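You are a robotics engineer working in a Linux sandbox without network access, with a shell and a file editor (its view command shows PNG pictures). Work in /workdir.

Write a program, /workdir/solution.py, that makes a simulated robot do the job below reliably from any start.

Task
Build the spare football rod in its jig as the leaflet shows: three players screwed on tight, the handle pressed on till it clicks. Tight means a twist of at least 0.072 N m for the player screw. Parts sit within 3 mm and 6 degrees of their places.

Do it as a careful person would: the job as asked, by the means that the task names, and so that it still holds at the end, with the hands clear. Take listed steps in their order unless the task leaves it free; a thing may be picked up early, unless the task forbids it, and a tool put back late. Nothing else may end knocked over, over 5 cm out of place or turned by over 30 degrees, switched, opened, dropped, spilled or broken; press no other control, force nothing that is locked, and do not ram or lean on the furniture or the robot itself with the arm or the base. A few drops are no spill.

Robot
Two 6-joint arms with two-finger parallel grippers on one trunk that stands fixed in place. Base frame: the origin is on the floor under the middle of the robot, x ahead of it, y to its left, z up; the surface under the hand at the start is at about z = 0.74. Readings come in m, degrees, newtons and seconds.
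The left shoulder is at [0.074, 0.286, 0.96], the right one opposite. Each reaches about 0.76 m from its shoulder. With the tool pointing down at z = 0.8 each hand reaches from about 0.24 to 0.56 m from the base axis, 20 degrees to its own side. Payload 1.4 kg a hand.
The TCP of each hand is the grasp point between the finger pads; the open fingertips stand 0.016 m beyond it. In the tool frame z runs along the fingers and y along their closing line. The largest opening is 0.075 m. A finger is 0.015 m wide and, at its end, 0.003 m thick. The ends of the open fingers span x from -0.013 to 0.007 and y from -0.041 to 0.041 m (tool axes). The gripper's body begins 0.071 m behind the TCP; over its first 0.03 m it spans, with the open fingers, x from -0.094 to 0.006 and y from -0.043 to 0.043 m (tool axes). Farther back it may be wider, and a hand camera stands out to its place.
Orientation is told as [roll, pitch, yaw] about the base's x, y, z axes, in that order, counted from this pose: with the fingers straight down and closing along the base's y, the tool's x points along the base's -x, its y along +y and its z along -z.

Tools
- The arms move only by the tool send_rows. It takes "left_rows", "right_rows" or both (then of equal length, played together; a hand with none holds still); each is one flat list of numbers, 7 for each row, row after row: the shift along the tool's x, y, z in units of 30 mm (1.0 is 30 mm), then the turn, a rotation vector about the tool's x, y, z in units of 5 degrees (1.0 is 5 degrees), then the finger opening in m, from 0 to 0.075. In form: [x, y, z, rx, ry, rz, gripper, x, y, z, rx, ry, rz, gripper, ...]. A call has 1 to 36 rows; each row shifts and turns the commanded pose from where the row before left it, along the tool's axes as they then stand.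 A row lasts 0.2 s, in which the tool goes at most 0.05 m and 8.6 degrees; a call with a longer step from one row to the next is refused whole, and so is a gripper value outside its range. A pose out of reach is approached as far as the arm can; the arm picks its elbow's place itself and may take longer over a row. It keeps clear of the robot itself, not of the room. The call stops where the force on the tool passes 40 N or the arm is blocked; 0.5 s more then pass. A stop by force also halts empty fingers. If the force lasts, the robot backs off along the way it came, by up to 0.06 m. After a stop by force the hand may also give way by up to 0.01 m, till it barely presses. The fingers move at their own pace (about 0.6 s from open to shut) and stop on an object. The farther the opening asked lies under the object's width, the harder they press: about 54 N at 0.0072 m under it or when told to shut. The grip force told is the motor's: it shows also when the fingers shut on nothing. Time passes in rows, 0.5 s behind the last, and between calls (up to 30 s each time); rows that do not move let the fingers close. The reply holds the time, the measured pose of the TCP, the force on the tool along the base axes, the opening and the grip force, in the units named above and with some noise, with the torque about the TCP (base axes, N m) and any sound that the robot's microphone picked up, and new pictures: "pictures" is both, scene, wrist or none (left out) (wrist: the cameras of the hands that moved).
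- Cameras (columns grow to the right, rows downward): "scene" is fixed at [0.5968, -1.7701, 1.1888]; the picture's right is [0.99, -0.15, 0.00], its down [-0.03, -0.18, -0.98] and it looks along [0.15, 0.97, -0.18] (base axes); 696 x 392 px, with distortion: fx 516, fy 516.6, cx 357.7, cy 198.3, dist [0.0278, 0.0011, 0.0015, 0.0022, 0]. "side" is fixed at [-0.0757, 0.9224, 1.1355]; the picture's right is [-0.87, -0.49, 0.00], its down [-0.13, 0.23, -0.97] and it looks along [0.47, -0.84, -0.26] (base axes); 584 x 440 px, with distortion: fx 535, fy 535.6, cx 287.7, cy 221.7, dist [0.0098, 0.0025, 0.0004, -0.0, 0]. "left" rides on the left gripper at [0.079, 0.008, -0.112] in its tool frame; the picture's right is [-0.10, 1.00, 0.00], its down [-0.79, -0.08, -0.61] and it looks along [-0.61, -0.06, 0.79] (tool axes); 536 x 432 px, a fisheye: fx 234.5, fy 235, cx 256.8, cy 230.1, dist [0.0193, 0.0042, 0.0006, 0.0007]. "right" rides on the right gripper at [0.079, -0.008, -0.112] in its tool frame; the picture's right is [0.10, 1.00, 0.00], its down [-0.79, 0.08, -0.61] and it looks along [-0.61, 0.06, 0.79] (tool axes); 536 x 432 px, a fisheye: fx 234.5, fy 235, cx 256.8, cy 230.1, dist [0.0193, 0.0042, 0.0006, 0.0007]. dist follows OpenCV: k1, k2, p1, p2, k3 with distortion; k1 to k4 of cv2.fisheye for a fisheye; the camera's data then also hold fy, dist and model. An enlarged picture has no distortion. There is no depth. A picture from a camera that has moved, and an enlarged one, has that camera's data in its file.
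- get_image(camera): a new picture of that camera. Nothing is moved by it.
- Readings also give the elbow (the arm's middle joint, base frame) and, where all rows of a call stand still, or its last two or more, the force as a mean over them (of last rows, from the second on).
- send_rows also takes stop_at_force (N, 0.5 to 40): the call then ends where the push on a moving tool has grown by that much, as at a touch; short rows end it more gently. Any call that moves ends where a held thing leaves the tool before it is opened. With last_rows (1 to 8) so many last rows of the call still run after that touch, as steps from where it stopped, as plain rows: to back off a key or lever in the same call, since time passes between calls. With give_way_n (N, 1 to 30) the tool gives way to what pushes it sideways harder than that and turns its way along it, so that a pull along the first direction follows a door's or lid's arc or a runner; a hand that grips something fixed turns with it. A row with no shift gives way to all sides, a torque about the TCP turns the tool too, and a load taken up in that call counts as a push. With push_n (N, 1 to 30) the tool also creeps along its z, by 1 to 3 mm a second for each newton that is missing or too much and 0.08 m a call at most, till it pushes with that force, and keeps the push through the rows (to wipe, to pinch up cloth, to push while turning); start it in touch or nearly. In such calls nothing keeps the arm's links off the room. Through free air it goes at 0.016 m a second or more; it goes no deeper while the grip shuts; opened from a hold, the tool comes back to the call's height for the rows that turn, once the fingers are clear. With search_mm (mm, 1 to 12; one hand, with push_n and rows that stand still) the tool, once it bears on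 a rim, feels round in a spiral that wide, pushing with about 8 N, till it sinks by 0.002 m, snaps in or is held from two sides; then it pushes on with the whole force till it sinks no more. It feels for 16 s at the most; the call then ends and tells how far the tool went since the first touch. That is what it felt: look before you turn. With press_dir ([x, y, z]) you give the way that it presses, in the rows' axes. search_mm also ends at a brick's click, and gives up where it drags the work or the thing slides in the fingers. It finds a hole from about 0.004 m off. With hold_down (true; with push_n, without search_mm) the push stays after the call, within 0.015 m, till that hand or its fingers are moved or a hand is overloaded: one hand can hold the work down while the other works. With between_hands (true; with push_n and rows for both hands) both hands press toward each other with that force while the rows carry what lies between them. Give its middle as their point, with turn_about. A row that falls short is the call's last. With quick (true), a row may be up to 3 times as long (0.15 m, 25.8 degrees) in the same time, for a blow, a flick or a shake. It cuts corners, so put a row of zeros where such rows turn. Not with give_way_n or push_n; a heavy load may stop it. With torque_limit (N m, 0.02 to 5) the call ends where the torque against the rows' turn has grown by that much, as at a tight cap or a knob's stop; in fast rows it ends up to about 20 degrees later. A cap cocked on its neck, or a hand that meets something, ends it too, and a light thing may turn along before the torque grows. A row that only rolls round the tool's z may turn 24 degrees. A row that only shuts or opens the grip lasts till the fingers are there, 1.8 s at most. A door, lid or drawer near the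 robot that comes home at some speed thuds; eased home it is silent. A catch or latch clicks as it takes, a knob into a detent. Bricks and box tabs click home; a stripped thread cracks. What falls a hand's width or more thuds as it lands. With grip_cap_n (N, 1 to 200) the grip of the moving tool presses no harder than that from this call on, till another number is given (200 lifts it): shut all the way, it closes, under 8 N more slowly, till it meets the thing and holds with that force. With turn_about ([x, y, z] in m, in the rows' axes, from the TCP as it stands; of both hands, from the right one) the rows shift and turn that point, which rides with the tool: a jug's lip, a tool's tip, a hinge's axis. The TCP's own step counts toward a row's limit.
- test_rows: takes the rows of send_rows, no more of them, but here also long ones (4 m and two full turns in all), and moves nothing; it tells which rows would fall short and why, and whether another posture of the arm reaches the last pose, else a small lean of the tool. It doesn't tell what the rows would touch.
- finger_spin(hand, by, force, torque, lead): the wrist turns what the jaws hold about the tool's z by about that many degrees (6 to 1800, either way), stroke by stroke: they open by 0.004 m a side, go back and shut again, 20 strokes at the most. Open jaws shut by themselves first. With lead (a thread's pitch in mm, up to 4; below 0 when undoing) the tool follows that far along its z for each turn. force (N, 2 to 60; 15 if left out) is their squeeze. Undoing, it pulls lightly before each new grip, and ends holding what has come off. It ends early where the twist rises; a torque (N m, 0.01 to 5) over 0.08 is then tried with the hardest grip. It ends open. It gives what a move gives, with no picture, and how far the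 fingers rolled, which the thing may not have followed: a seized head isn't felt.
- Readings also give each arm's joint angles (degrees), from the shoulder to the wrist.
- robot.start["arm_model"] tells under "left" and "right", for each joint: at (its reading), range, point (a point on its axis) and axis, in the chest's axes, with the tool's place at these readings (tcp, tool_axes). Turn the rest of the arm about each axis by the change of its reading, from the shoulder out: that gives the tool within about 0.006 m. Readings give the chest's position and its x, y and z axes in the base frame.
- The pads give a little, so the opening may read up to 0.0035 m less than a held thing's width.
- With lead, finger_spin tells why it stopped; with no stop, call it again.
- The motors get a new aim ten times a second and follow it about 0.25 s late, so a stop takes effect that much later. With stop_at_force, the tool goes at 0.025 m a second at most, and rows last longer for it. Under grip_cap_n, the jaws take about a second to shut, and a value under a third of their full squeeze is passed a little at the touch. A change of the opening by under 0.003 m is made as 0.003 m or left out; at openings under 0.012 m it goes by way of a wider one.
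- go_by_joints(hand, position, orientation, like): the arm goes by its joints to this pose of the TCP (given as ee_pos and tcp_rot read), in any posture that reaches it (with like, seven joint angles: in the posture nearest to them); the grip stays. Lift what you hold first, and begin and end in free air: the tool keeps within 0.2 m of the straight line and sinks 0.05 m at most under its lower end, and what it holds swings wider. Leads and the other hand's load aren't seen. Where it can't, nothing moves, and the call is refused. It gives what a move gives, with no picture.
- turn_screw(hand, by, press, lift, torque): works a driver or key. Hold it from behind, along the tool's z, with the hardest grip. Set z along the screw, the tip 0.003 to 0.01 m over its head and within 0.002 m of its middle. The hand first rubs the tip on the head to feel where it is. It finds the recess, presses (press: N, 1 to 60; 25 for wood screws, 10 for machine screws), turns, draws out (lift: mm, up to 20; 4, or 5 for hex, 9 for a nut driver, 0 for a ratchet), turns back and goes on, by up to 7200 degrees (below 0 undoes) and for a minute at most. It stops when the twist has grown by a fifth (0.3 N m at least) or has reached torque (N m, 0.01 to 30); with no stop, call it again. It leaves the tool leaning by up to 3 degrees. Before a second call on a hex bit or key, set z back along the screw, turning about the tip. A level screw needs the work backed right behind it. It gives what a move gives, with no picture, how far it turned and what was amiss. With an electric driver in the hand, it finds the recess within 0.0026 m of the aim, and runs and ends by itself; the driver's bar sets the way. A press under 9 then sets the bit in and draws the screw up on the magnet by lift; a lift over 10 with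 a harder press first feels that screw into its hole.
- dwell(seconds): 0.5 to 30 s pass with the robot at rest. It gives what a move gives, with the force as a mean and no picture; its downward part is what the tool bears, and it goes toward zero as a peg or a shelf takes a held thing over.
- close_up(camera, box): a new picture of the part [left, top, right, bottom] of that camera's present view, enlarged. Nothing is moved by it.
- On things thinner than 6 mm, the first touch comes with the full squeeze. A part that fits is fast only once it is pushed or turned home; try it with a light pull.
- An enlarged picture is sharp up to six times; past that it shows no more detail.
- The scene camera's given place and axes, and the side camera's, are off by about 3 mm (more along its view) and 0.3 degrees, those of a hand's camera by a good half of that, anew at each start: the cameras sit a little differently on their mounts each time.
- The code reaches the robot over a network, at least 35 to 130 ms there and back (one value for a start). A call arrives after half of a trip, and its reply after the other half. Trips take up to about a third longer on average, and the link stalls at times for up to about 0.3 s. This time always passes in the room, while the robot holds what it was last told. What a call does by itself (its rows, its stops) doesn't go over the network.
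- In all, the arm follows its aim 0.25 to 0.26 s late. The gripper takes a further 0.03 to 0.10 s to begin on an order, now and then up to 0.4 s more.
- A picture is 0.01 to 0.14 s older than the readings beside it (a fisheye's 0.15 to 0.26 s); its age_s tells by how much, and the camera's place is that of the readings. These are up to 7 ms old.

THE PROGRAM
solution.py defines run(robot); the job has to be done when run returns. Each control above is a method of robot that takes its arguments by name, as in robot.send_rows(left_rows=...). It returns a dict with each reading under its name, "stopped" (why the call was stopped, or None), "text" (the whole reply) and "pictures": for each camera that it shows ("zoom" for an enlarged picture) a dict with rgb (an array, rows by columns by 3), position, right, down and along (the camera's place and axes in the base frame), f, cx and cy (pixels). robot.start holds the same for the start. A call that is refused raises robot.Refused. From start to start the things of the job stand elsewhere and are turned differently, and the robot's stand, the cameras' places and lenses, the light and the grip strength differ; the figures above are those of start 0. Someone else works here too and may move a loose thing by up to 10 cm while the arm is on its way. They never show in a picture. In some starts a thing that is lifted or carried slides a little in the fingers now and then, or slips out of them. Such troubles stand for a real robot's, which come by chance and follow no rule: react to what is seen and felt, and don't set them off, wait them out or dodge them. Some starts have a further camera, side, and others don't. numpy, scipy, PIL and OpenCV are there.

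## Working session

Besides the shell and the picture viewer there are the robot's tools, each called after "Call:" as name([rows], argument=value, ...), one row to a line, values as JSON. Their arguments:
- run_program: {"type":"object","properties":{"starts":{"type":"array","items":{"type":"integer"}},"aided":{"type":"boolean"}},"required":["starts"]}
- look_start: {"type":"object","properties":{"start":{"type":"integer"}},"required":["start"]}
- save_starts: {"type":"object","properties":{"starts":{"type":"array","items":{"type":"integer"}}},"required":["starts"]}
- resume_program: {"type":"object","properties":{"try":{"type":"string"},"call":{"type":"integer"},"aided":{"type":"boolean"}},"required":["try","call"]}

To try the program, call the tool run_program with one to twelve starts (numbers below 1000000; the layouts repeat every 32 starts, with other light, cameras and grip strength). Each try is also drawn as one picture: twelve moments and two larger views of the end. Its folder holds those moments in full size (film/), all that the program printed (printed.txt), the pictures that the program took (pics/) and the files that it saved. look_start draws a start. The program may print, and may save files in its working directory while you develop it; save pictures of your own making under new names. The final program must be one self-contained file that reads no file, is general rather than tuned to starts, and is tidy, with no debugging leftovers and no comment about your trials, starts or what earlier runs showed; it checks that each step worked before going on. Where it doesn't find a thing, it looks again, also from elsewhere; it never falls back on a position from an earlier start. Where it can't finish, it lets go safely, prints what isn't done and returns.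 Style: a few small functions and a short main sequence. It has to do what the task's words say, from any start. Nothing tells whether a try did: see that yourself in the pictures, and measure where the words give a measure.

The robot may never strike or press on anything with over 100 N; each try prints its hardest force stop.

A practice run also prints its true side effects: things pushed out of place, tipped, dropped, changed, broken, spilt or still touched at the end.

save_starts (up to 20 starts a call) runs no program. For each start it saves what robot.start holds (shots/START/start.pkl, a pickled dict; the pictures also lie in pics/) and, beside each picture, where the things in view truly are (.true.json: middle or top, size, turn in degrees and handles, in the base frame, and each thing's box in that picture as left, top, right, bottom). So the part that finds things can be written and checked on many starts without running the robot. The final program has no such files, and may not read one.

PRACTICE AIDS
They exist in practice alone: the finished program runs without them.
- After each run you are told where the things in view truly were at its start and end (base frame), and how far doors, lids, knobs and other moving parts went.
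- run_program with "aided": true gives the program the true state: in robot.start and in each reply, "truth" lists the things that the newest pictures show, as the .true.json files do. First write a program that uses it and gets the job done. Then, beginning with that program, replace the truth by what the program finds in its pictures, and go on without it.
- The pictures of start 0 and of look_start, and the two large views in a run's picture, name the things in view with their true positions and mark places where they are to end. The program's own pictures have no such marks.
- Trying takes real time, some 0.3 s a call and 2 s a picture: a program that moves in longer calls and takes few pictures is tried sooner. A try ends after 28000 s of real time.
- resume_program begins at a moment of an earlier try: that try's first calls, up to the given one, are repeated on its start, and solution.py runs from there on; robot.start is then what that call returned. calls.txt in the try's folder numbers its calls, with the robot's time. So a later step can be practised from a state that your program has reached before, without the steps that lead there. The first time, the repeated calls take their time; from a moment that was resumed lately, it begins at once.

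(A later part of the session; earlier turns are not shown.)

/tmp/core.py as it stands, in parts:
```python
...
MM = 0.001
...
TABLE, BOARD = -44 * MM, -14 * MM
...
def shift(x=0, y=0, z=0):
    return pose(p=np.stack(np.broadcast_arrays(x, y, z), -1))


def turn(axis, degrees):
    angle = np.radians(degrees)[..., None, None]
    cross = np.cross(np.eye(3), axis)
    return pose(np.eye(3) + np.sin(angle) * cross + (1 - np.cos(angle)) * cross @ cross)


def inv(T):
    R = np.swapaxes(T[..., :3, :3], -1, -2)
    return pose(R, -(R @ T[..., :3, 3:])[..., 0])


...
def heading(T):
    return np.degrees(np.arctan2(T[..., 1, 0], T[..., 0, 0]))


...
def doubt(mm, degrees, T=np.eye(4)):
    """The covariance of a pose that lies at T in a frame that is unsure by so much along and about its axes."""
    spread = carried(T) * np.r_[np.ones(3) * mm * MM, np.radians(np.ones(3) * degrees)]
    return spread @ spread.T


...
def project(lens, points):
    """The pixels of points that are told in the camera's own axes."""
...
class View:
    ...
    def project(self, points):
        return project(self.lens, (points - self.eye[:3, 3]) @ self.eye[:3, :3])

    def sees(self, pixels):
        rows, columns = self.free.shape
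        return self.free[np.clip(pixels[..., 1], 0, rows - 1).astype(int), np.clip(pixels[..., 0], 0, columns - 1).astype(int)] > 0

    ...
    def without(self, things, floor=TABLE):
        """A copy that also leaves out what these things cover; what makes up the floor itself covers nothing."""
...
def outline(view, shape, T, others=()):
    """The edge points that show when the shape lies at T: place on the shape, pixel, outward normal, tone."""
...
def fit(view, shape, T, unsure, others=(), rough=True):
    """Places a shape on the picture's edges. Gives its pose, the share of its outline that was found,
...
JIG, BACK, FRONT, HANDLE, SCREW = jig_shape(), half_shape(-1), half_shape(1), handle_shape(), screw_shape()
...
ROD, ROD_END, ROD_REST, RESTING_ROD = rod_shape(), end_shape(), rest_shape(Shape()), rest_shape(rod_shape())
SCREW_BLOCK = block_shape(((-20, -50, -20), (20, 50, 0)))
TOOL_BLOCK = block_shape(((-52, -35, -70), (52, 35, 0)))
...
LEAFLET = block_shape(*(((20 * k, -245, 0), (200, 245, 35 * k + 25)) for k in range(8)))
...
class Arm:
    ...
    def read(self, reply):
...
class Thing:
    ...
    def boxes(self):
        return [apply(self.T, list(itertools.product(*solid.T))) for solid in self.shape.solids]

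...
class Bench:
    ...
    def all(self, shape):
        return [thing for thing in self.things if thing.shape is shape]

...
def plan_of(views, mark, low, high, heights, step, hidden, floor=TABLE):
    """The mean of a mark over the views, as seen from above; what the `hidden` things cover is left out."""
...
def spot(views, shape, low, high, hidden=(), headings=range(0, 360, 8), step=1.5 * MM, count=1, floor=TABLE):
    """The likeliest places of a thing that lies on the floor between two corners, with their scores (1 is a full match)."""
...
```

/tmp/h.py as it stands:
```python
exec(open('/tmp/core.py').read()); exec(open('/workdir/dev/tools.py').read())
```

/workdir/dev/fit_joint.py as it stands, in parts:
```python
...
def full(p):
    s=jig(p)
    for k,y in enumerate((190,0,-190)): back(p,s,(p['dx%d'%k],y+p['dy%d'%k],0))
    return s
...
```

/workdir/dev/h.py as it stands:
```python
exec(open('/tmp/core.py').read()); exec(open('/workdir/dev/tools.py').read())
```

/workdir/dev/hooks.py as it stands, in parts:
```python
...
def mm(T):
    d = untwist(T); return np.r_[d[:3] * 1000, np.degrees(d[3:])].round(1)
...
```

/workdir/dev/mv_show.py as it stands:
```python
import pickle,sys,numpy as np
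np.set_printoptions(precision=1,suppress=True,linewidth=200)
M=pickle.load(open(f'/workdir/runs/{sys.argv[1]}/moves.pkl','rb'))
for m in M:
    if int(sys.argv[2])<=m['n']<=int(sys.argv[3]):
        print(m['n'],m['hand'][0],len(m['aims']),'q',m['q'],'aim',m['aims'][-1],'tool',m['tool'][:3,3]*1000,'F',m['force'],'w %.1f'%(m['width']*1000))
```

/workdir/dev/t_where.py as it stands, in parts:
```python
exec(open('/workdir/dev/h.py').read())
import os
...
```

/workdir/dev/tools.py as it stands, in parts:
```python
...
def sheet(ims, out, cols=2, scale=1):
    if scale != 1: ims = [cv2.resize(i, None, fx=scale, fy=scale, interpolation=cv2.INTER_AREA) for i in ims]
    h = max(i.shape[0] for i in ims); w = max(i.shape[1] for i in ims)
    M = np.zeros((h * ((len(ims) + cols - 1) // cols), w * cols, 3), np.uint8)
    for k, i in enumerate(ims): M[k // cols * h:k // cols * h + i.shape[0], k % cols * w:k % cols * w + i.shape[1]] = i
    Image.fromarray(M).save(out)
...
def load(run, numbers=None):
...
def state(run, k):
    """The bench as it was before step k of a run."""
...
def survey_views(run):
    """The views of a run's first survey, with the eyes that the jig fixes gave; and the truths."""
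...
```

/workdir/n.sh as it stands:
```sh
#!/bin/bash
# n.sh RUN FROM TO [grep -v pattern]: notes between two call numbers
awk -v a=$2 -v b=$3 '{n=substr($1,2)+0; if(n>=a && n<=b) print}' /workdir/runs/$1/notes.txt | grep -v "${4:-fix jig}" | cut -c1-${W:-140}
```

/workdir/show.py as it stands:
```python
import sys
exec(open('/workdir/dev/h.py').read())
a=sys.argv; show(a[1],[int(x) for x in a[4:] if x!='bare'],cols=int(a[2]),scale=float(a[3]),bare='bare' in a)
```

```bash
cd /workdir; python3 dev/mv_show.py 039_start21 402 423 | cut -c1-220; W=150 ./n.sh 039_start21 432 472 | grep -E "swing|swung|hold|scan|PLAN|least"; W=150 ./n.sh 039_start21 576 660 | grep -E "swing|swung|hold|scan|PLAN|least|TROU|near"
```

```text
403 l 26 q [  0.1  25.3 117.8 -15.9   0.7   0.7] aim [  0.3  26.3 118.2 -15.9   0.6   1. ] tool [ 59.  160.4  51.7] F [1.0, -0.6, 0.6] w 7.7
406 l 8 q [ -0.   31.8 120.1 -23.4   1.1   0.4] aim [  0.1  32.5 120.4 -23.9   1.3   0.2] tool [ 56.6 161.1   8.5] F [0.1, 0.7, 2.5] w 7.7
408 l 8 q [ -0.   27.5 127.5 -30.    0.7   0.6] aim [ -0.1  26.2 129.1 -27.7   0.5   1.3] tool [ 41.2 160.   18.6] F [5.4, 0.1, -2.3] w 7.7
409 l 7 q [ -0.5  27.4 129.2 -32.9   1.1   0.7] aim [ -0.6  26.7 130.4 -29.    1.3   1.1] tool [ 39.9 159.3  17.9] F [5.4, 0.5, -2.4] w 7.7
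410 l 8 q [ -0.2  27.8 130.3 -35.2   0.6   0.8] aim [ -0.3  29.  131.7 -30.9   0.5   1. ] tool [ 39.1 158.2  15.4] F [5.5, 0.5, 1.2] w 7.7
411 l 9 q [ -0.2  28.5 131.2 -37.6   0.9   0.7] aim [ -0.3  29.3 132.9 -32.4   1.3   0.8] tool [ 38.8 159.   12.3] F [4.9, 0.5, 1.6] w 7.7
412 l 9 q [ -0.2  28.7 131.9 -39.1   1.    0.7] aim [ -0.3  29.4 134.  -33.4   1.4   0.6] tool [ 38.4 159.3  11.4] F [6.1, -0.3, -0.5] w 7.7
414 l 10 q [ -0.1  28.1 133.3 -40.6   0.8   0.6] aim [ -0.2  27.6 135.1 -34.3   1.3   0.5] tool [ 35.4 159.   12.9] F [5.6, -0.1, -0.4] w 7.7
416 l 11 q [ -0.1  28.3 134.3 -42.6   1.    0.5] aim [ -0.4  29.3 136.2 -35.6   1.4   0.5] tool [ 34.1 159.5  11.5] F [2.8, -1.4, 2.3] w 7.7
418 l 12 q [ -0.4  28.9 135.2 -44.7   1.    0.5] aim [ -0.5  29.3 137.2 -36.6   1.4   0.5] tool [ 32.9 159.6   8.7] F [7.3, -0.7, -1.1] w 7.7
420 l 2 q [ -0.3  27.7 126.7 -26.9   1.2   0.5] aim [ -0.2  27.5 125.9 -26.2   1.3   0.6] tool [ 35.5 160.1  13.2] F [-2.3, 0.2, -0.7] w 7.7
422 l 4 q [ -0.5  21.  124.4 -17.6   1.4   0.5] aim [ -0.2  20.2 123.8 -17.7   1.3   0.7] tool [ 33.6 160.5  51.7] F [2.5, 0.0, -1.6] w 7.7
[435] PLAN 8.8 left screw (-130.9 173.9 -39.3 | -0.1 4.3 122.4) grip (4.2 -0.0 12.4 | 0.0 14.3 180.0) 0.021 to (0.0 190.0 45.0 | 180.0 66.0 -60.0) Tru
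[446] least [6, 40] left
[453] swing [ 8.6 -0.7 10.8] [3. 0. 0.] 41.251585635346174 [2.8, 0.4, 0.7]
[454] swing [ 8.2 -1.   8.8] [7.  0.  7.5] 41.32188645492285 [-1.0, -0.2, 5.3]
[455] swing [ 7.9 -1.3  8.3] [11.   0.  13.7] 41.902383465305405 [-1.5, -0.2, 7.9]
[456] swing [ 8.2 -1.1  8. ] [15.   0.  19.5] 43.66185452025091 [-0.9, -0.5, 6.8]
[458] swing [11.2 -2.2  6.9] [19.   0.  25.1] 51.00073147832069 [-0.8, -0.4, 7.1]
[460] swing [11.9 -1.2  6.4] [23.  0. 30.] 53.8704600390608 [-3.2, 0.2, 7.5]
[462] swing [11.8 -1.4  6.3] [27.   0.  34.4] 54.56349574119814 [1.7, 1.0, 8.3]
[464] swing [11.8 -2.2  6. ] [31.   0.  38.9] 55.62902649677521 [-0.5, 0.3, 7.2]
[468] swung 55.62902649677522 (-6.8 0.0 10.3 | 180.0 -34.4 -0.0)
[471] hold 54.1 (-5.8 0.1 9.7 | -179.3 -35.9 -1.2)
[471] scan 9.25 -26.0
[471] TROUBLE setting the left screw it has swung in the fingers
[579] v122 near screw 0.79 (132.1 -298.8 -39.2 | 0.0 4.3 -171.3) moved [ 0.4 -3.6  0.1 -0.   0.  -0. ]
[579] PLAN 14.9 right screw (131.5 -298.5 -39.3 | -0.0 4.3 -171.6) grip (8.8 -0.0 12.8 | 0.0 -25.6 180.0) 0.025 to (-140.0 25.0 -39.2 | 0.0 4.3 -90.0)
[583] v123 near screw 0.88 (133.5 -299.1 -39.2 | 0.0 4.3 -171.6) moved [-1.9  0.8 -0.1  0.   0.   0. ]
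[589] v124 near screw 0.77 (136.1 -298.8 -39.2 | 0.0 4.3 -171.3) moved [-4.5  0.7 -0.1 -0.   0.  -0. ]
[607] v125 near screw 0.90 (-137.5 23.0 -39.2 | 0.0 4.3 -94.0) moved [ 2.   2.5  0.2  0.3  0.  -4. ]
[607] PLAN 1.5 left screw (-137.3 22.8 -39.2 | 0.1 4.4 -92.4) grip (2.4 -0.0 12.5 | 0.0 20.3 180.0) 0.021 to (0.0 0.0 45.0 | 180.0 66.0 -60.0) True
[611] v126 near screw 0.96 (-135.4 23.2 -39.2 | 0.0 4.3 -96.4) moved [-0.5  1.9 -0.   0.2 -0.  -4. ]
[614] v127 near screw 0.96 (-134.4 23.0 -39.2 | 0.0 4.3 -94.4) moved [-0.1  0.9 -0.  -0.2  0.  -0. ]
[618] least [6, 36] left
[625] swing [10.6  0.9  7.3] [3. 0. 0.] 44.89191533005524 [4.4, -0.6, -3.0]
[626] swing [10.   0.   6.6] [7.  0.  5.1] 43.92217011144979 [3.8, 0.3, -1.0]
[627] swing [ 8.8 -0.8  4.7] [11.   0.   9.7] 41.9386700962892 [2.9, 0.8, 0.1]
[628] swing [ 8.2 -1.6  3.8] [15.  0. 13.] 40.971384250242934 [6.0, 0.9, 1.3]
[629] swing [ 6.3 -1.8  4.7] [19.   0.  15.6] 37.57258073229905 [7.6, -0.6, -1.4]
[630] swing [ 5.2 -2.2  3.2] [23.   0.  18.9] 34.82895993026988 [5.4, 0.7, 2.6]
[632] swing [ 4.7 -2.8  2.8] [27.   0.  21.2] 34.24027383344051 [5.1, 0.9, 1.6]
[634] swing [ 1.  -3.7  4. ] [31.   0.  23.2] 27.574198365462696 [6.8, -0.2, -0.3]
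[638] swung 27.5741983654627 (-6.3 0.0 9.4 | 180.0 -62.4 -0.0)
[641] hold 26.5 (-5.1 0.0 11.8 | -179.7 -63.5 -0.4)
[641] scan 20.0 46.0
[641] TROUBLE setting the middle screw it has swung in the fingers
[651] v130 near screw 0.59 (-134.4 0.6 -39.2 | 0.0 4.3 -22.0) moved [  35.5   -5.6    2.7    8.5   -0.  -111.7]
[651] PLAN 12.9 left screw (-134.4 0.6 -39.2 | 0.0 4.3 -22.0) grip (0.3 0.0 12.3 | 0.0 -24.3 0.0) 0.025 to (-147.5 -3.0 -39.2 | 0.0 4.3 60.0) False
[655] v131 near screw 0.24 (-129.4 1.8 -39.2 | 0.0 4.3 -46.0) moved [  4.2   3.    0.3   1.8  -0.  -23.9]
[655] TROUBLE setting the middle screw it is not where it was
```

```bash
cd /workdir; W=170 ./n.sh 039_start15 571 670 | grep -vE "near screw 0.[0-3]" | head -40
```

```text
[571] STEP 212 setting the middle screw clock 858.7 876.5
[573] v139 near screw 0.64 (176.8 -69.8 -39.2 | 0.0 4.3 -145.9) moved [ 1.9  0.   0.2  0.1 -0.  -4. ]
[573] v139 refine screw 0.73 (174.9 -70.5 -39.4 | 0.4 4.3 -140.5) moved [ 2.  -0.5 -0.1  0.  -0.   5.4]
[573] PUSH OUT right (174.9 -70.5 -39.4 | 0.4 4.3 -140.5) (136.1 -100.4 -27.9 | -35.0 0.0 119.5) [0.51 0.86 0.  ]
[577] v140 near screw 0.88 (176.7 -68.8 -39.2 | 0.0 4.3 -140.5) moved [-2.5 -0.2  0.  -0.4  0.  -0. ]
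[577] v140 refine screw 0.68 (176.1 -69.4 -39.3 | 0.0 4.3 -140.5) moved [ 0.9  0.1 -0.   0.  -0.   0. ]
[588] v141 near screw 0.51 (190.1 -61.9 -39.2 | 0.0 4.3 -152.5) moved [ 17.2  15.    1.4   0.9   0.  -12. ]
[588] v141 refine screw 0.46 (190.2 -64.2 -39.3 | -0.2 4.3 -155.2) moved [ 1.   2.1 -0.   0.  -0.  -2.7]
[588] TROUBLE setting the middle screw no hand gets at it
[591] STEP 312 setting the middle screw clock 858.7 904.7
[640] v156 near screw 0.83 (185.2 -66.1 -39.2 | 0.0 4.4 -148.0) moved [ 0.7 -0.6  0.1  0.3 -0.  -4. ]
[640] v156 refine screw 0.51 (184.0 -65.0 -39.2 | 0.2 4.4 -145.6) moved [ 0.4 -1.5 -0.   0.   0.   2.4]
[648] v158 near screw 0.64 (185.3 -64.5 -39.2 | -0.0 4.4 -141.6) moved [-1.3  0.4 -0.1 -0.5  0.   4. ]
[648] v158 refine screw 0.69 (183.3 -64.9 -39.4 | 0.5 4.3 -135.2) moved [ 1.8 -1.  -0.   0.  -0.   6.3]
[648] PUSH OUT right (183.3 -64.9 -39.4 | 0.5 4.3 -135.2) (147.5 -98.4 -27.9 | -35.1 4.1 131.9) [0.43 0.9  0.  ]
[652] v159 near screw 0.91 (184.6 -62.6 -39.2 | 0.0 4.3 -135.3) moved [-2.5 -0.7  0.  -0.5  0.1 -0. ]
[652] v159 refine screw 0.68 (184.2 -63.7 -39.2 | -0.2 4.4 -137.4) moved [ 1.1  0.5  0.  -0.   0.  -2.1]
[664] v160 near screw 0.57 (200.5 -53.8 -39.2 | 0.0 4.3 -145.4) moved [13.7 16.9  1.1  0.8  0.  -8. ]
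[664] v160 refine screw 0.50 (198.8 -54.3 -39.4 | 0.4 4.3 -139.8) moved [ 1.7 -0.6 -0.  -0.   0.   5.5]
[664] TROUBLE setting the middle screw no hand gets at it
[667] STEP 412 setting the middle screw clock 993.5 1032.6
[670] v161 near screw 0.55 (199.8 -53.4 -39.2 | 0.0 4.3 -143.9) moved [-1.3 -0.1  0.1 -0.1 -0.  -4. ]
[670] v161 refine screw 0.72 (199.0 -53.5 -39.3 | 0.3 4.3 -140.5) moved [ 0.7 -0.4 -0.   0.  -0.   3.3]
[670] TROUBLE setting the middle screw no hand gets at it
```

```bash
cd /workdir; W=150 ./n.sh 039_start21 471 471; W=150 ./n.sh 039_start21 641 641; for r in runs/039_*; do echo $r $(grep -E "swung [0-9]|\] swing " $r/notes.txt | awk '{if($2=="swing")n++; else {printf "%d:%.0f ", n, $3; n=0}}') " | " $(grep -A1 -E "\] hold [0-9-]" $r/notes.txt | grep scan | awk '{printf "%s/%s ", $3, $4}' | cut -c1-110) $(grep -m1 STROKE $r/notes.txt | awk '{print $11}') $(grep STROKE $r/notes.txt | awk '{if($11>m)m=$11}END{print m}'); done
```

```text
[471] v104 refine screw 0.55 (-79.6 187.0 56.5 | 133.2 88.5 -47.1) moved [ 0.4 -0.1  1.   0.   1.6  1. ]
[471] hold 54.1 (-5.8 0.1 9.7 | -179.3 -35.9 -1.2)
[471] scan 9.25 -26.0
[471] TROUBLE setting the left screw it has swung in the fingers
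[641] v129 refine screw 0.85 (-22.6 -0.4 56.0 | 153.6 88.8 -26.1) moved [ 2.7 -0.  -0.1 -0.   1.1  0.2]
[641] hold 26.5 (-5.1 0.0 11.8 | -179.7 -63.5 -0.4)
[641] scan 20.0 46.0
[641] TROUBLE setting the middle screw it has swung in the fingers
runs/039_start10 8:20 6:21 6:24  |  0.0/72.0 0.0/72.0 0.0/65.0 0.0/71.0 -2.75/63.0 0.25/72.0 0.0/78.0 44.3 59.3
runs/039_start12 7:21 5:18 7:12  |  0.0/75.0 0.0/73.0 0.0/79.0 -0.25/80.0 0.0/87.0 0.0/68.0 1.5/74.0 40.8 54.6
runs/039_start13 8:26 6:23 8:16  |  -2.5/61.0 -0.25/79.0 -0.25/74.0 -0.25/74.0 0.0/90.0 0.0/74.0 0.0/79.0 38.5 52.6
runs/039_start14 8:27 8:16  |  0.0/69.0 -0.5/72.0 -0.25/82.0 -0.25/73.0
runs/039_start15 8:27 7:18  |  -1.75/72.0 -0.25/78.0 -1.5/80.0 0.0/80.0 0.0/77.0
runs/039_start16  | 
runs/039_start17 8:26 8:14  |  0.0/59.0 -0.5/71.0 0.25/70.0 0.0/64.0
runs/039_start18 8:10 6:14 6:17  |  0.0/101.0 0.0/80.0 -0.25/95.0 0.0/83.0 0.0/88.0 -0.25/84.0 0.0/81.0 42.4 56.7
runs/039_start19 8:25 6:23  |  -1.75/53.0 -0.25/58.0 -0.25/59.0 0.0/64.0
runs/039_start20 8:17 6:22 7:16  |  -0.25/80.0 0.0/75.0 -0.25/63.0 0.0/55.0 0.0/79.0 0.0/70.0 0.0/67.0 40.9 55.6
runs/039_start21 8:33 8:56 8:33 7:19 8:28 8:27  |  20.0/39.0 9.25/-26.0 -5.25/31.0 -0.25/56.0 0.0/58.0 0.5/64.0 -0.25/60.0 20.0/46.0 0.5/57.0 -0.25/52.0 -2.0/55. 16.8 60.5
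runs/039_start6 8:7 6:20 6:20  |  0.5/84.0 -0.5/88.0 0.0/87.0 -0.25/67.0 0.0/91.0 0.0/90.0 0.25/75.0 0.25/72.0 -0.5/68.0 0.0/78.0 -0.5/71.0 38.2 52.9
```

```bash
cd /workdir; python3 show.py 039_start21 3 0.8 99 104 129; grep STROKE runs/039_start21/notes.txt | cut -c1-130 | head -20
```

```text
[750] STROKE left 10 80.0 -70.0 gap 4.96 0.005415607454628322 0.0082 16.8 0.165 False 150 
[756] STROKE left 10 80.0 -70.0 gap 4.03 0.0036369965140853663 0.0078 43.1 0.165 False 300 
[762] STROKE left 10 80.0 -70.0 gap 3.53 0.003420401433953618 0.0078 44.7 0.165 False 450 
[774] STROKE left 10 80.0 -70.0 gap 2.96 0.0027946197796107717 0.0078 43.9 0.165 False 599 
[782] STROKE left 10 80.0 -70.0 gap 3.12 0.0034450333253220385 0.0078 45.3 0.165 False 750 
[788] STROKE left 10 80.0 -70.0 gap 2.97 0.003089803836852858 0.0078 44.5 0.165 False 900 
[796] STROKE left 10 80.0 -70.0 gap 2.74 0.0028137210767864313 0.0078 44.3 0.165 False 1050 
[802] STROKE left 10 80.0 -70.0 gap 2.37 0.002346135618331196 0.0077 46.0 0.165 False 1200 
[812] STROKE left 10 80.0 -70.0 gap 1.96 0.001910836101795028 0.0078 44.8 0.165 False 1350 
[828] STROKE left 10 80.0 -70.0 gap 1.78 0.0018727763960861895 0.0078 44.2 0.165 False 1500 
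[836] STROKE left 10 80.0 -70.0 gap 1.58 0.0016643326973010842 0.0077 45.1 0.165 False 1650 
[842] STROKE left 10 80.0 -70.0 gap 1.47 0.0016203233449934244 0.008 16.8 0.165 False 1800 
[854] STROKE left 10 80.0 -70.0 gap 1.09 0.0010676472780273161 0.0077 60.3 0.165 False 1950 
[865] STROKE left 10 80.0 0.0 gap 0.96 0.0010878844356364287 0.0074 59.7 0.165 True 2016 
[872] STROKE left 10 80.0 55.0 gap 1.00 0.0011239287126883855 0.0074 60.0 0.165 True 2036 
[894] STROKE right 10 110.0 -40.0 gap 3.93 0.003612863067682005 0.008 16.4 0.165 False 150 
[910] STROKE right 10 110.0 -40.0 gap 3.64 0.0036641775793659574 0.0078 43.6 0.165 False 300 
[918] STROKE right 10 110.0 -40.0 gap 2.92 0.002671513018235658 0.0077 45.9 0.165 False 450 
[930] STROKE right 10 110.0 -40.0 gap 2.36 0.0022084112922816177 0.0078 45.1 0.165 False 600 
[942] STROKE right 10 110.0 -40.0 gap 1.55 0.0012343341933480408 0.0078 45.2 0.165 False 750 
```

View /tmp/a.png

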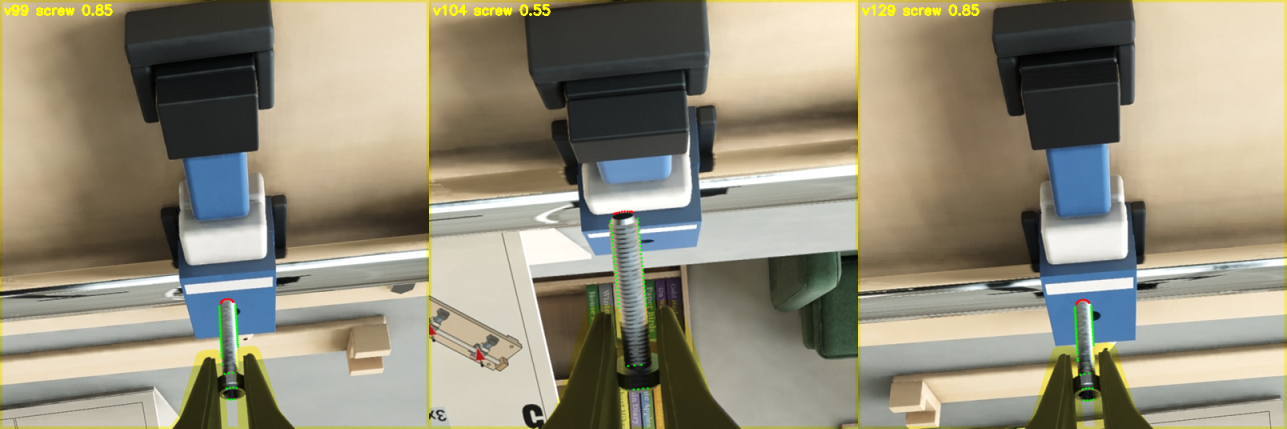

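```bash
cd /workdir; python3 dev/mv_show.py 039_start21 447 468 | cut -c1-220; cat dev/mv_show.py; W=170 ./n.sh 039_start16 60 130 | head -30;  W=170 ./n.sh 039_start17 500 560 | head -30
```

```text
448 l 17 q [ -1.9  26.7 117.4 -16.3   2.3  -1.4] aim [ -1.9  27.6 116.9 -15.8   2.2  -1.7] tool [ 60.8 146.3  45.3] F [-1.8, -0.3, 2.9] w 7.7
451 l 7 q [ -2.5  33.  118.7 -22.9   2.6  -0.5] aim [ -2.8  33.7 118.8 -23.5   2.9  -0.2] tool [ 60.2 145.5   4.6] F [-1.2, 0.2, 1.7] w 7.7
453 l 9 q [ -3.   26.7 127.9 -29.    3.   -1.3] aim [ -3.1  26.2 129.1 -27.7   3.1  -1.7] tool [ 37.1 144.3  19.7] F [2.8, 0.4, 0.7] w 7.7
454 l 6 q [ -2.9  27.  129.4 -32.1   2.9  -1.4] aim [ -2.8  28.6 130.4 -29.9   2.3  -1.8] tool [ 36.6 144.   17.5] F [-1.0, -0.2, 5.3] w 7.7
455 l 8 q [ -2.7  27.1 130.7 -34.8   2.8  -1.4] aim [ -2.7  29.3 131.7 -31.1   2.4  -1.7] tool [ 36.2 143.7  16.7] F [-1.5, -0.2, 7.9] w 7.7
456 l 9 q [ -2.8  27.4 131.8 -37.4   2.9  -1.5] aim [ -2.7  29.9 132.9 -32.9   2.3  -1.5] tool [ 36.5 143.9  16.1] F [-0.9, -0.5, 6.8] w 7.7
458 l 11 q [ -2.7  28.2 132.3 -40.    2.6  -1.3] aim [ -2.7  30.6 134.  -34.7   2.4  -1.2] tool [ 39.4 142.9  14.8] F [-0.8, -0.4, 7.1] w 7.7
460 l 13 q [ -2.8  28.8 133.5 -43.3   2.9  -1.4] aim [ -2.8  31.1 135.2 -36.4   3.3  -1.2] tool [ 40.  143.8  13.9] F [-3.2, 0.2, 7.5] w 7.7
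462 l 14 q [ -3.   29.  134.4 -45.2   3.1  -1.4] aim [ -3.3  31.7 136.3 -37.9   3.2  -1.2] tool [ 39.8 143.6  13.7] F [1.7, 1.0, 8.3] w 7.7
464 l 16 q [ -3.2  29.4 135.2 -47.5   3.2  -1.2] aim [ -3.2  32.2 137.3 -39.5   2.5  -1.2] tool [ 39.8 142.8  13.2] F [-0.5, 0.3, 7.2] w 7.7
466 l 3 q [ -2.7  28.  126.4 -28.6   2.9  -0.9] aim [ -2.1  27.6 125.8 -26.1   2.3  -0.5] tool [ 42.3 142.9  16.8] F [-0.6, -0.9, -0.7] w 7.7
468 l 4 q [ -2.7  21.6 124.3 -20.1   2.7  -0.9] aim [ -2.6  20.5 123.5 -19.4   2.5  -0.7] tool [ 41.  142.5  53.6] F [-1.2, -0.2, -1.7] w 7.7
import pickle,sys,numpy as np
np.set_printoptions(precision=1,suppress=True,linewidth=200)
M=pickle.load(open(f'/workdir/runs/{sys.argv[1]}/moves.pkl','rb'))
for m in M:
    if int(sys.argv[2])<=m['n']<=int(sys.argv[3]):
        print(m['n'],m['hand'][0],len(m['aims']),'q',m['q'],'aim',m['aims'][-1],'tool',m['tool'][:3,3]*1000,'F',m['force'],'w %.1f'%(m['width']*1000))
[78] block (55.3 -484.6 26.1 | -0.2 0.2 0.2) 0.9782513971772283
[78] block (-60.8 -332.4 -24.3 | -0.0 -0.0 -0.3) 0.980952380952381
[83] v28 near screw 0.86 (-171.9 -389.4 -39.2 | 0.0 4.3 -104.0) moved [ 0.1 -0.5  0.   0.   0.   0. ]
[83] v28 refine screw 0.76 (-171.6 -390.4 -39.3 | 0.1 4.3 -102.8) moved [ 0.8  0.4 -0.   0.  -0.   1.2]
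[86] v29 near screw 0.91 (-87.8 -419.0 -39.2 | 0.0 4.4 -152.0) moved [ 0.9 -0.5  0.1  0.   0.  -0. ]
[86] v29 refine screw 0.77 (-87.4 -420.0 -39.2 | -0.0 4.4 -152.4) moved [ 0.2  1.1  0.   0.   0.  -0.4]
[89] v30 near screw 0.35 (124.6 -168.1 -39.2 | 0.0 4.3 -96.0) moved [ 5.2 -1.5  0.4  0.   0.  -0. ]
[96] v31 near screw 0.20 (109.6 187.9 -39.2 | 0.0 4.3 -96.0) moved [-3.1  0.7 -0.2  0.   0.  -0. ]
[99] v32 near screw 0.26 (118.6 30.2 -39.2 | 0.0 4.4 108.0) moved [  31.6    0.5    2.4   13.7   -0.  -179.5]
[102] v33 near screw 0.39 (146.6 -34.7 -39.2 | 0.0 4.3 -100.0) moved [-14.    6.6  -1.1   0.9   0.  -12. ]
[107] v34 near screw 0.18 (9.8 -348.6 -39.2 | -0.0 4.3 12.0) moved [ 3.6 -1.   0.3 -0.3  0.   4. ]
[114] v35 near screw 0.20 (121.1 -26.8 -39.2 | -0.0 4.3 108.0) moved [-7.5 -9.2 -0.6 -2.1  0.  27.9]
[114] STEP 2 the left back half clock 215.8 210.2
[114]    jig (0.0 0.0 0.0 | 0.0 0.0 0.0)
[114]    back (-131.5 477.0 -30.0 | 0.0 0.0 168.0)
[114]    back (-196.0 36.0 -30.0 | 0.0 0.0 80.0)
[114]    back (-112.0 105.0 -30.0 | 0.0 0.0 -96.0)
[114]    front (-181.0 -352.5 -44.0 | 0.0 0.0 -168.0)
[114]    front (-113.5 -40.5 -44.0 | 0.0 0.0 -88.0)
[114]    front (-86.5 -493.5 -44.0 | 0.0 0.0 16.0)
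[114]    handle (15.5 -292.5 -28.5 | 0.0 0.0 99.0)
[114]    driver (12.5 409.5 -29.0 | 0.0 0.0 -27.0)
[114]    rrod (183.5 31.5 -22.0 | 0.0 0.0 82.0)
[114]    leaflet (213.5 -91.0 -44.0 | 0.0 0.0 -8.0)
[114]    tblock (55.3 -484.6 26.1 | -0.2 0.2 0.2)
[114]    sblock (-60.8 -332.4 -24.3 | -0.0 -0.0 -0.3)
[114]    screw (-87.4 -420.0 -39.2 | -0.0 4.4 -152.4)
[114]    screw (-171.6 -390.4 -39.3 | 0.1 4.3 -102.8)
[117] v36 refine back 0.93 (-197.0 35.0 -30.7 | 0.2 -0.2 81.0) moved [-1.2  0.8 -0.7  0.2 -0.2  1. ]
[117] PLAN 0.0 left back (-197.0 35.0 -30.7 | 0.2 -0.2 81.0) grip (-18.4 0.0 10.5 | 0.0 -5.0 0.0) 0.046 to (0.0 190.0 0.0 | 0.0 0.0 0.0) True
[504] grip off [-0.3  0.5 -1.1 -0.4  0.5  0.2] q [-35.  69.  43.  68.   5.  58.]
[505] width 0.0
[505] TROUBLE setting the middle screw the fingers did not shut on it
[508] STEP 112 setting the middle screw clock 818.2 768.9
[511] v109 near screw 0.27 (45.6 -12.6 -9.2 | 0.0 4.3 73.6) moved [ 18.    5.5   0.4   2.2   0.3 -15.9]
[514] v110 near screw 0.56 (52.9 -32.7 -9.2 | 0.0 4.3 105.6) moved [-1.9 -1.9 -1.2 -0.2 -0.  16. ]
[514] v110 refine screw 0.49 (49.9 -31.8 -9.3 | -1.4 4.1 87.5) moved [  1.6   2.6  -0.   -0.   -0.  -18.1]
[514] PLAN 11.7 left screw (52.9 -32.7 -9.2 | 0.0 4.3 105.6) grip (6.8 -0.0 12.5 | 0.0 -5.6 180.0) 0.025 to (-140.0 -5.0 -39.2 | 0.0 4.3 90.0) False
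[521] grip off [ 0.3 -0.7 -1.5 -0.1  0.5  0.3] q [-30.  58.  61.  51.  -7.  46.]
[522] width 0.0
[522] TROUBLE setting the middle screw the fingers did not shut on it
[525] STEP 212 setting the middle screw clock 841.3 768.9
[528] v113 near screw 0.28 (45.6 -13.1 -9.2 | 0.0 4.3 73.6) moved [ 20.8   1.7   0.2   2.4   0.  -31.9]
[531] v114 near screw 0.56 (52.9 -33.2 -9.2 | 0.0 4.3 105.6) moved [-0.4  0.1 -1.4  0.   0.   0. ]
[531] v114 refine screw 0.55 (51.2 -34.7 -9.1 | -0.8 4.3 95.7) moved [-1.1  2.   0.   0.   0.  -9.9]
[531] PLAN 13.5 left screw (51.2 -34.7 -9.1 | -0.8 4.3 95.7) grip (14.5 2.7 13.1 | 4.4 -10.0 -90.8) 0.047 to (-140.0 -5.0 -39.2 | 0.0 4.3 90.0) False
[538] grip off [-1.4 -0.3 -1.1  0.2  0.1  0. ] q [-27.  56.  65.  47.   5. -30.]
[539] width 0.0
[539] TROUBLE setting the middle screw the fingers did not shut on it
[542] STEP 312 setting the middle screw clock 865.1 768.9
[545] v117 near screw 0.24 (45.5 -14.9 -9.2 | 0.0 4.3 75.7) moved [ 20.3   3.7   0.2   2.2   0.2 -19.9]
[548] v118 near screw 0.55 (52.3 -33.5 -9.2 | -0.0 4.3 103.7) moved [ 1.3 -1.2 -1.3  0.1  0.   8. ]
[548] v118 refine screw 0.53 (52.4 -34.8 -9.1 | -0.3 4.3 99.5) moved [-1.3  0.2  0.   0.   0.  -4.2]
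[548] PLAN 8.5 right screw (52.4 -34.8 -9.1 | -0.3 4.3 99.5) grip (0.6 0.0 12.4 | 0.0 26.3 180.0) 0.021 to (0.0 0.0 45.0 | 180.0 66.0 45.0) True
[559] grip off [ 1.  -1.2 -0.7 -0.2 -0.4 -0.1] q [ 30.  70.  45.  58.  17. 112.]
[560] width 0.0
[560] TROUBLE setting the middle screw the fingers did not shut on it
```

```bash
cd /workdir; cat > dev/t_rod.py <<'E'
exec(open('/workdir/dev/h.py').read())
run = sys.argv[1]
views, tr = survey_views(run); b = state(run, 2)
print({k: [((p*1000).round(), y) for p, y in v][:2] for k, v in tr.items() if 'rod' in k or 'leaf' in k or 'rest' in k})
things = [t for t in b.things if t.shape not in (RESTING_ROD, LEAFLET, SCREW)]
low, high = np.array([0.03, -0.4]), np.array([0.32, 0.45])
ims = []
for mark in ('rough', 'red', 'wood'):
    ims.append((plan_of(views, mark, low, high, (22 if mark != 'wood' else 4,), MM, things)[::-1, ::-1, None].repeat(3, -1) * 255).astype(np.uint8))
sheet(ims, '/tmp/a.png', 1)
for s, T in spot(views, RESTING_ROD, np.array([0.05, -0.15]), np.array([0.25, 0.25]), things, np.arange(75, 105, 0.5), count=4): print(round(float(s), 2), (T[:3, 3] * 1000).round(), heading(T))
E
python3 dev/t_rod.py 039_start16
```

```text
{'drilled steel rod': [(array([131.,   5.]), 93.0)], 'rod handle': [(array([  14., -295.]), -80.0)], 'rod rest': [(array([131.,   5.]), -87.0)], 'spare rod leaflet': [(array([303.,  73.]), -99.0)]}
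0.7 [184.  32. -22.] 82.0
0.69 [126.  33. -22.] 93.0
0.48 [142.  33. -22.] 91.0
0.45 [110.  32. -22.] 97.5
```

View /tmp/a.png

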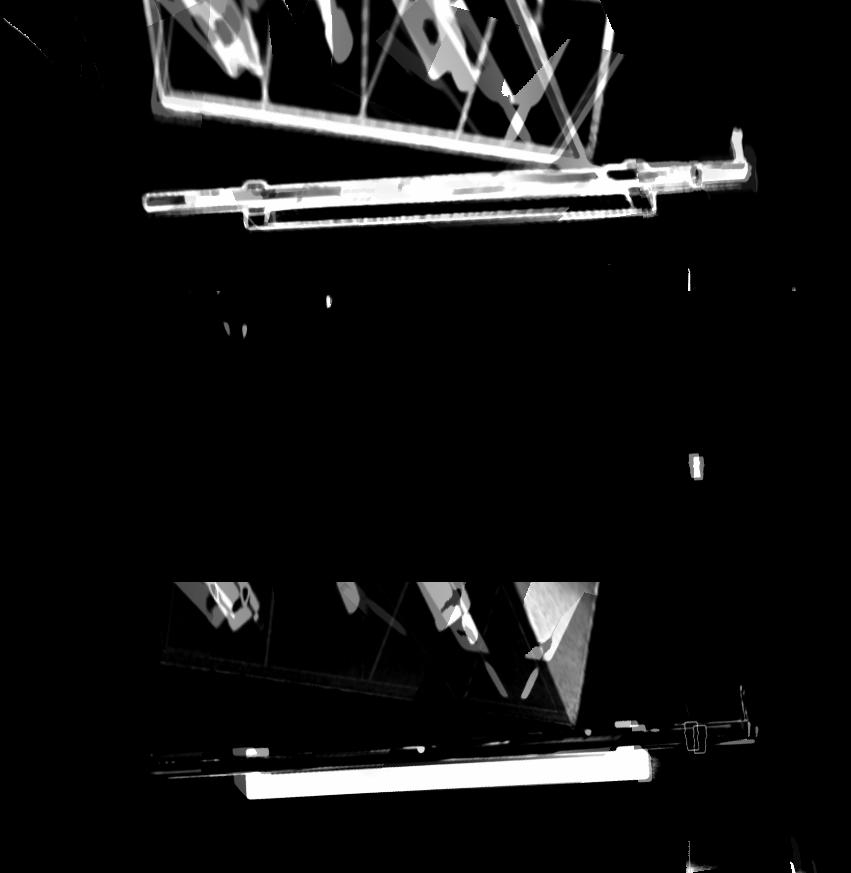

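```bash
cd /workdir; cat > dev/t_rod2.py <<'E'
exec(open('/workdir/dev/h.py').read())
import os
for run in sorted(r for r in os.listdir('runs') if r[:3] in ('038', '039'))[int(sys.argv[1])::2]:
    views, tr = survey_views(run); b = state(run, 2)
    things = [t for t in b.things if t.shape not in (RESTING_ROD, LEAFLET, SCREW, TOOL_BLOCK, SCREW_BLOCK)]
    p, yaw = tr['drilled steel rod'][0]; true = shift(*p, -0.022) @ turn(Z, yaw) @ shift(x=0.03)
    out = []
    for s, T in spot(views, RESTING_ROD, np.array([0.05, -0.15]), np.array([0.25, 0.25]), things, np.arange(75, 105, 0.5), count=3):
        best = sorted(views, key=lambda view: len(outline(view, RESTING_ROD, T, things)[0]))[-3:]
        fits = [fit(view, RESTING_ROD, T, doubt((10, 10, 1), (0.5, 0.5, 1.5)), things)[:2] for view in best]
        F = max(fits[::-1], key=lambda f: f[1])[0]
        out.append('%.2f/%.2f %s %s' % (s, np.mean([f[1] for f in fits]), mm(inv(true) @ T)[[0, 1, 5]].round(), mm(inv(true) @ F)[[0, 1, 5]].round()))
    p, yaw = tr['spare rod leaflet'][0]; lf = b.all(LEAFLET)[0].T
    print(run, '|'.join(out), ' leaflet', mm(inv(shift(*p, TABLE) @ turn(Z, yaw + 90)) @ lf)[[0, 1, 5]].round(), (p * 1000).round(), flush=True)
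E
python3 dev/t_rod2.py 0 > /tmp/o0 & python3 dev/t_rod2.py 1 > /tmp/o1; wait; cat /tmp/o0 /tmp/o1 | sed 's/  */ /g; s/\. / /g; s/\.\]/]/g'; python3 -c "
import json,glob
for f in glob.glob('/workdir/shots/3/pics/*scene*true.json'):
    for t in json.load(open(f)) if isinstance(json.load(open(f)),list) else json.load(open(f))['things']:
        if 'leaflet' in t['name'] or 'rest' in t['name']: print(t)"
```

```text
038_start10 0.66/0.76 [ 1 4 -0] [ 0 -1 0]|0.42/0.76 [ -1 -11 -2] [ 0 -1 0]|0.40/0.19 [-138 -64 -4] [-118 -58 -8] leaflet [-98 -5 0] [312 -97]
038_start2 0.74/0.80 [-0 4 0] [-0 -2 -0]|0.52/0.80 [ 2 -11 -2] [-0 -2 -0]|0.47/0.80 [-0 22 4] [-0 -2 -0] leaflet [-97 0 0] [319 12]
038_start33 0.65/0.79 [ 1 2 -1] [-0 -1 -0]|0.39/0.13 [-151 -49 -6] [-147 -40 -6]|0.38/0.79 [-0 24 4] [-0 -0 -0] leaflet [-97 -5 0] [309 11]
038_start36 0.72/0.79 [-1 4 0] [ 0 -0 0]|0.48/0.79 [ -1 -11 -2] [ 0 -0 0]|0.44/0.79 [-1 20 4] [ 0 -0 0] leaflet [-97 -3 0] [312 -41]
038_start6 0.68/0.77 [-1 4 0] [-0 -2 -0]|0.39/0.77 [-0 22 4] [-0 -2 0]|0.39/0.23 [-34 -54 10] [-30 -21 8] leaflet [-97 -4 0] [318 -95]
038_start8 0.70/0.78 [-0 2 0] [-0 -2 1]|0.42/0.78 [ -0 -12 -2] [-0 -2 0]|0.42/0.79 [-2 19 4] [-0 -2 1] leaflet [-97 1 0] [310 -71]
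039_start10 0.66/0.75 [1 4 0] [ 0 -1 0]|0.42/0.75 [ -1 -11 -2] [ 0 -1 0]|0.40/0.62 [-0 22 4] [-0 -2 -0] leaflet [-98 -4 0] [312 -97]
039_start13 0.65/0.78 [1 3 0] [ 0 -1 0]|0.43/0.78 [ 2 -12 -2] [ 0 -1 0]|0.38/0.61 [-0 20 4] [ 0 -1 0] leaflet [-96 -1 0] [326 -86]
039_start15 0.66/0.81 [1 2 0] [-0 -1 -0]|0.41/0.81 [ 1 18 4] [-0 -1 -0]|0.40/0.81 [ 1 -13 -3] [-0 -1 -0] leaflet [-98 -1 0] [323 -91]
039_start17 0.67/0.80 [3 2 0] [ 0 -1 -0]|0.44/0.80 [ 2 19 4] [ 0 -1 -0]|0.43/0.80 [ 4 -13 -2] [ 0 -1 -0] leaflet [-96 -0 0] [269 59]
039_start19 0.70/0.86 [-2 3 0] [-0 -0 0]|0.43/0.86 [ -4 -11 -2] [-0 -0 0]|0.42/0.15 [-134 -82 3] [-143 -72 4] leaflet [-97 -1 0] [324 -1]
039_start21 0.72/0.78 [2 0 0] [-0 -1 0]|0.44/0.78 [ 2 18 4] [-0 -1 0]|0.39/0.79 [ 2 -15 -3] [-0 -1 0] leaflet [-97 -3 -1] [299 -78]
038_start11 0.69/0.78 [ 0 4 -0] [-0 -2 -0]|0.43/0.78 [ 2 -10 -2] [-0 -2 -0]|0.41/0.78 [ 0 24 4] [-0 -2 -0] leaflet [-100 -0 0] [325 -56]
038_start32 0.75/0.81 [2 3 0] [-0 -2 -0]|0.52/0.81 [ 2 -12 -2] [-0 -2 -0]|0.45/0.81 [ 2 21 4] [-1 -2 -0] leaflet [-96 3 0] [339 10]
038_start35 0.65/0.77 [-0 2 0] [ 0 -1 0]|0.51/0.38 [ -3 -24 -5] [ 1 4 -2]|0.41/0.77 [-1 18 4] [ 0 -1 0] leaflet [-96 -1 0] [270 3]
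038_start5 0.73/0.79 [-3 -2 0] [ 0 -1 0]|0.46/0.79 [-3 14 4] [ 0 -1 0]|0.43/0.79 [ -2 -18 -4] [ 0 -1 0] leaflet [-97 -1 0] [315 -37]
038_start7 0.62/0.84 [-0 2 0] [-0 -1 -0]|0.39/0.07 [-70 -96 -5] [-64 -86 -4]|0.38/0.84 [ -2 -13 -2] [-0 -2 -0] leaflet [-97 -6 0] [312 -90]
038_start9 0.64/0.75 [-2 0 0] [-0 -1 -0]|0.41/0.13 [ 97 -128 -2] [ 102 -113 -1]|0.38/0.75 [-3 16 4] [ 0 -1 0] leaflet [-97 -0 0] [339 7]
039_start12 0.65/0.70 [ 0 2 -0] [ 0 -1 -0]|0.40/0.70 [-0 18 4] [ 0 -1 -0]|0.37/0.70 [ 1 -13 -3] [ 0 -1 -0] leaflet [-97 -3 0] [298 97]
039_start14 0.63/0.82 [1 4 1] [-0 -1 0]|0.43/0.83 [ 1 -10 -2] [-0 -1 0]|0.39/0.83 [ 0 20 5] [-0 -1 0] leaflet [-96 -2 0] [314 -71]
039_start16 0.70/0.16 [ -6 -54 -11] [ -5 -39 -11]|0.69/0.77 [-2 3 0] [-0 -3 0]|0.48/0.77 [ -3 -12 -2] [-0 -3 0] leaflet [ -63 -176 1] [303 73]
039_start18 0.70/0.73 [2 2 0] [ 0 -1 -0]|0.43/0.73 [ 0 -13 -3] [ 0 -1 -0]|0.40/0.73 [ 0 18 4] [-0 -1 -0] leaflet [-96 1 0] [ 277 -129]
039_start20 0.66/0.71 [0 2 0] [ 0 -0 0]|0.39/0.69 [-1 18 4] [0 0 0]|0.39/0.70 [ -1 -19 -4] [ 0 -0 0] leaflet [-96 2 0] [236 78]
039_start6 0.68/0.77 [-1 4 0] [ 0 -1 -0]|0.39/0.77 [-0 21 4] [-0 -2 0]|0.38/0.25 [-37 -54 10] [-34 -28 10] leaflet [-97 4 -1] [318 -95]
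```

```bash
cd /workdir; cat > dev/t_seen.py <<'E'
exec(open('/workdir/dev/h.py').read())
ims = []
for run in sys.argv[1:]:
    views, tr = survey_views(run); b = state(run, 2)
    things = [t for t in b.things if t.shape is not SCREW]
    low, high = np.array([-0.25, -0.68]), np.array([0.32, 0.2])
    x, y = np.meshgrid(np.arange(low[0], high[0], 2 * MM), np.arange(low[1], high[1], 2 * MM), indexing='ij')
    P = np.stack([x, y, np.full(x.shape, TABLE + 0.0035)], -1)
    n = sum(v.without(things).sees(v.project(P)).astype(int) for v in views)
    im = np.array([(0, 0, 0), (90, 90, 90), (160, 160, 160), (230, 230, 230)], np.uint8)[np.minimum(n, 3)]
    px = lambda p: np.c_[(p[:, 1] - low[1]) / 2 / MM, (p[:, 0] - low[0]) / 2 / MM].astype(np.int32)
    for t in things:
        for box in t.boxes(): cv2.fillConvexPoly(im, cv2.convexHull(px(box)), (200, 120, 0))
    for p, _ in tr['player screw']: cv2.circle(im, tuple(map(int, px(p[None])[0])), 4, (255, 0, 0), -1)
    cv2.circle(im, tuple(map(int, px(b.arms[1].error[None, :3])[0])), 355, (0, 255, 0))
    ims.append(np.ascontiguousarray(im[::-1, ::-1]))
    print(run, [(round(float(np.degrees(np.arccos(-v.eye[2, 2])))), round(float(v.eye[2, 3] - TABLE), 2)) for v in views])
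sheet(ims, '/tmp/a.png', 2)
E
python3 dev/t_seen.py 039_start17 039_start15 039_start19 039_start10
```

```text
039_start17 [(22, 0.3), (33, 0.3), (78, 0.17), (23, 0.3), (23, 0.3), (63, 0.23), (63, 0.23), (24, 0.3), (23, 0.3), (57, 0.24), (53, 0.26), (23, 0.3), (23, 0.3), (48, 0.27)]
039_start15 [(33, 0.29), (67, 0.21), (77, 0.17), (28, 0.29), (23, 0.3), (68, 0.21), (63, 0.23), (33, 0.29), (22, 0.3), (63, 0.23), (57, 0.24), (23, 0.3), (28, 0.3), (52, 0.26)]
039_start19 [(28, 0.3), (63, 0.23), (78, 0.17), (28, 0.3), (28, 0.3), (72, 0.19), (72, 0.19), (24, 0.29), (28, 0.3), (63, 0.23), (63, 0.23), (24, 0.3), (23, 0.3), (62, 0.23)]
039_start10 [(23, 0.3), (67, 0.21), (77, 0.17), (29, 0.3), (23, 0.3), (72, 0.19), (69, 0.21), (23, 0.3), (22, 0.3), (68, 0.21), (63, 0.23), (28, 0.29), (32, 0.29), (58, 0.25)]
```

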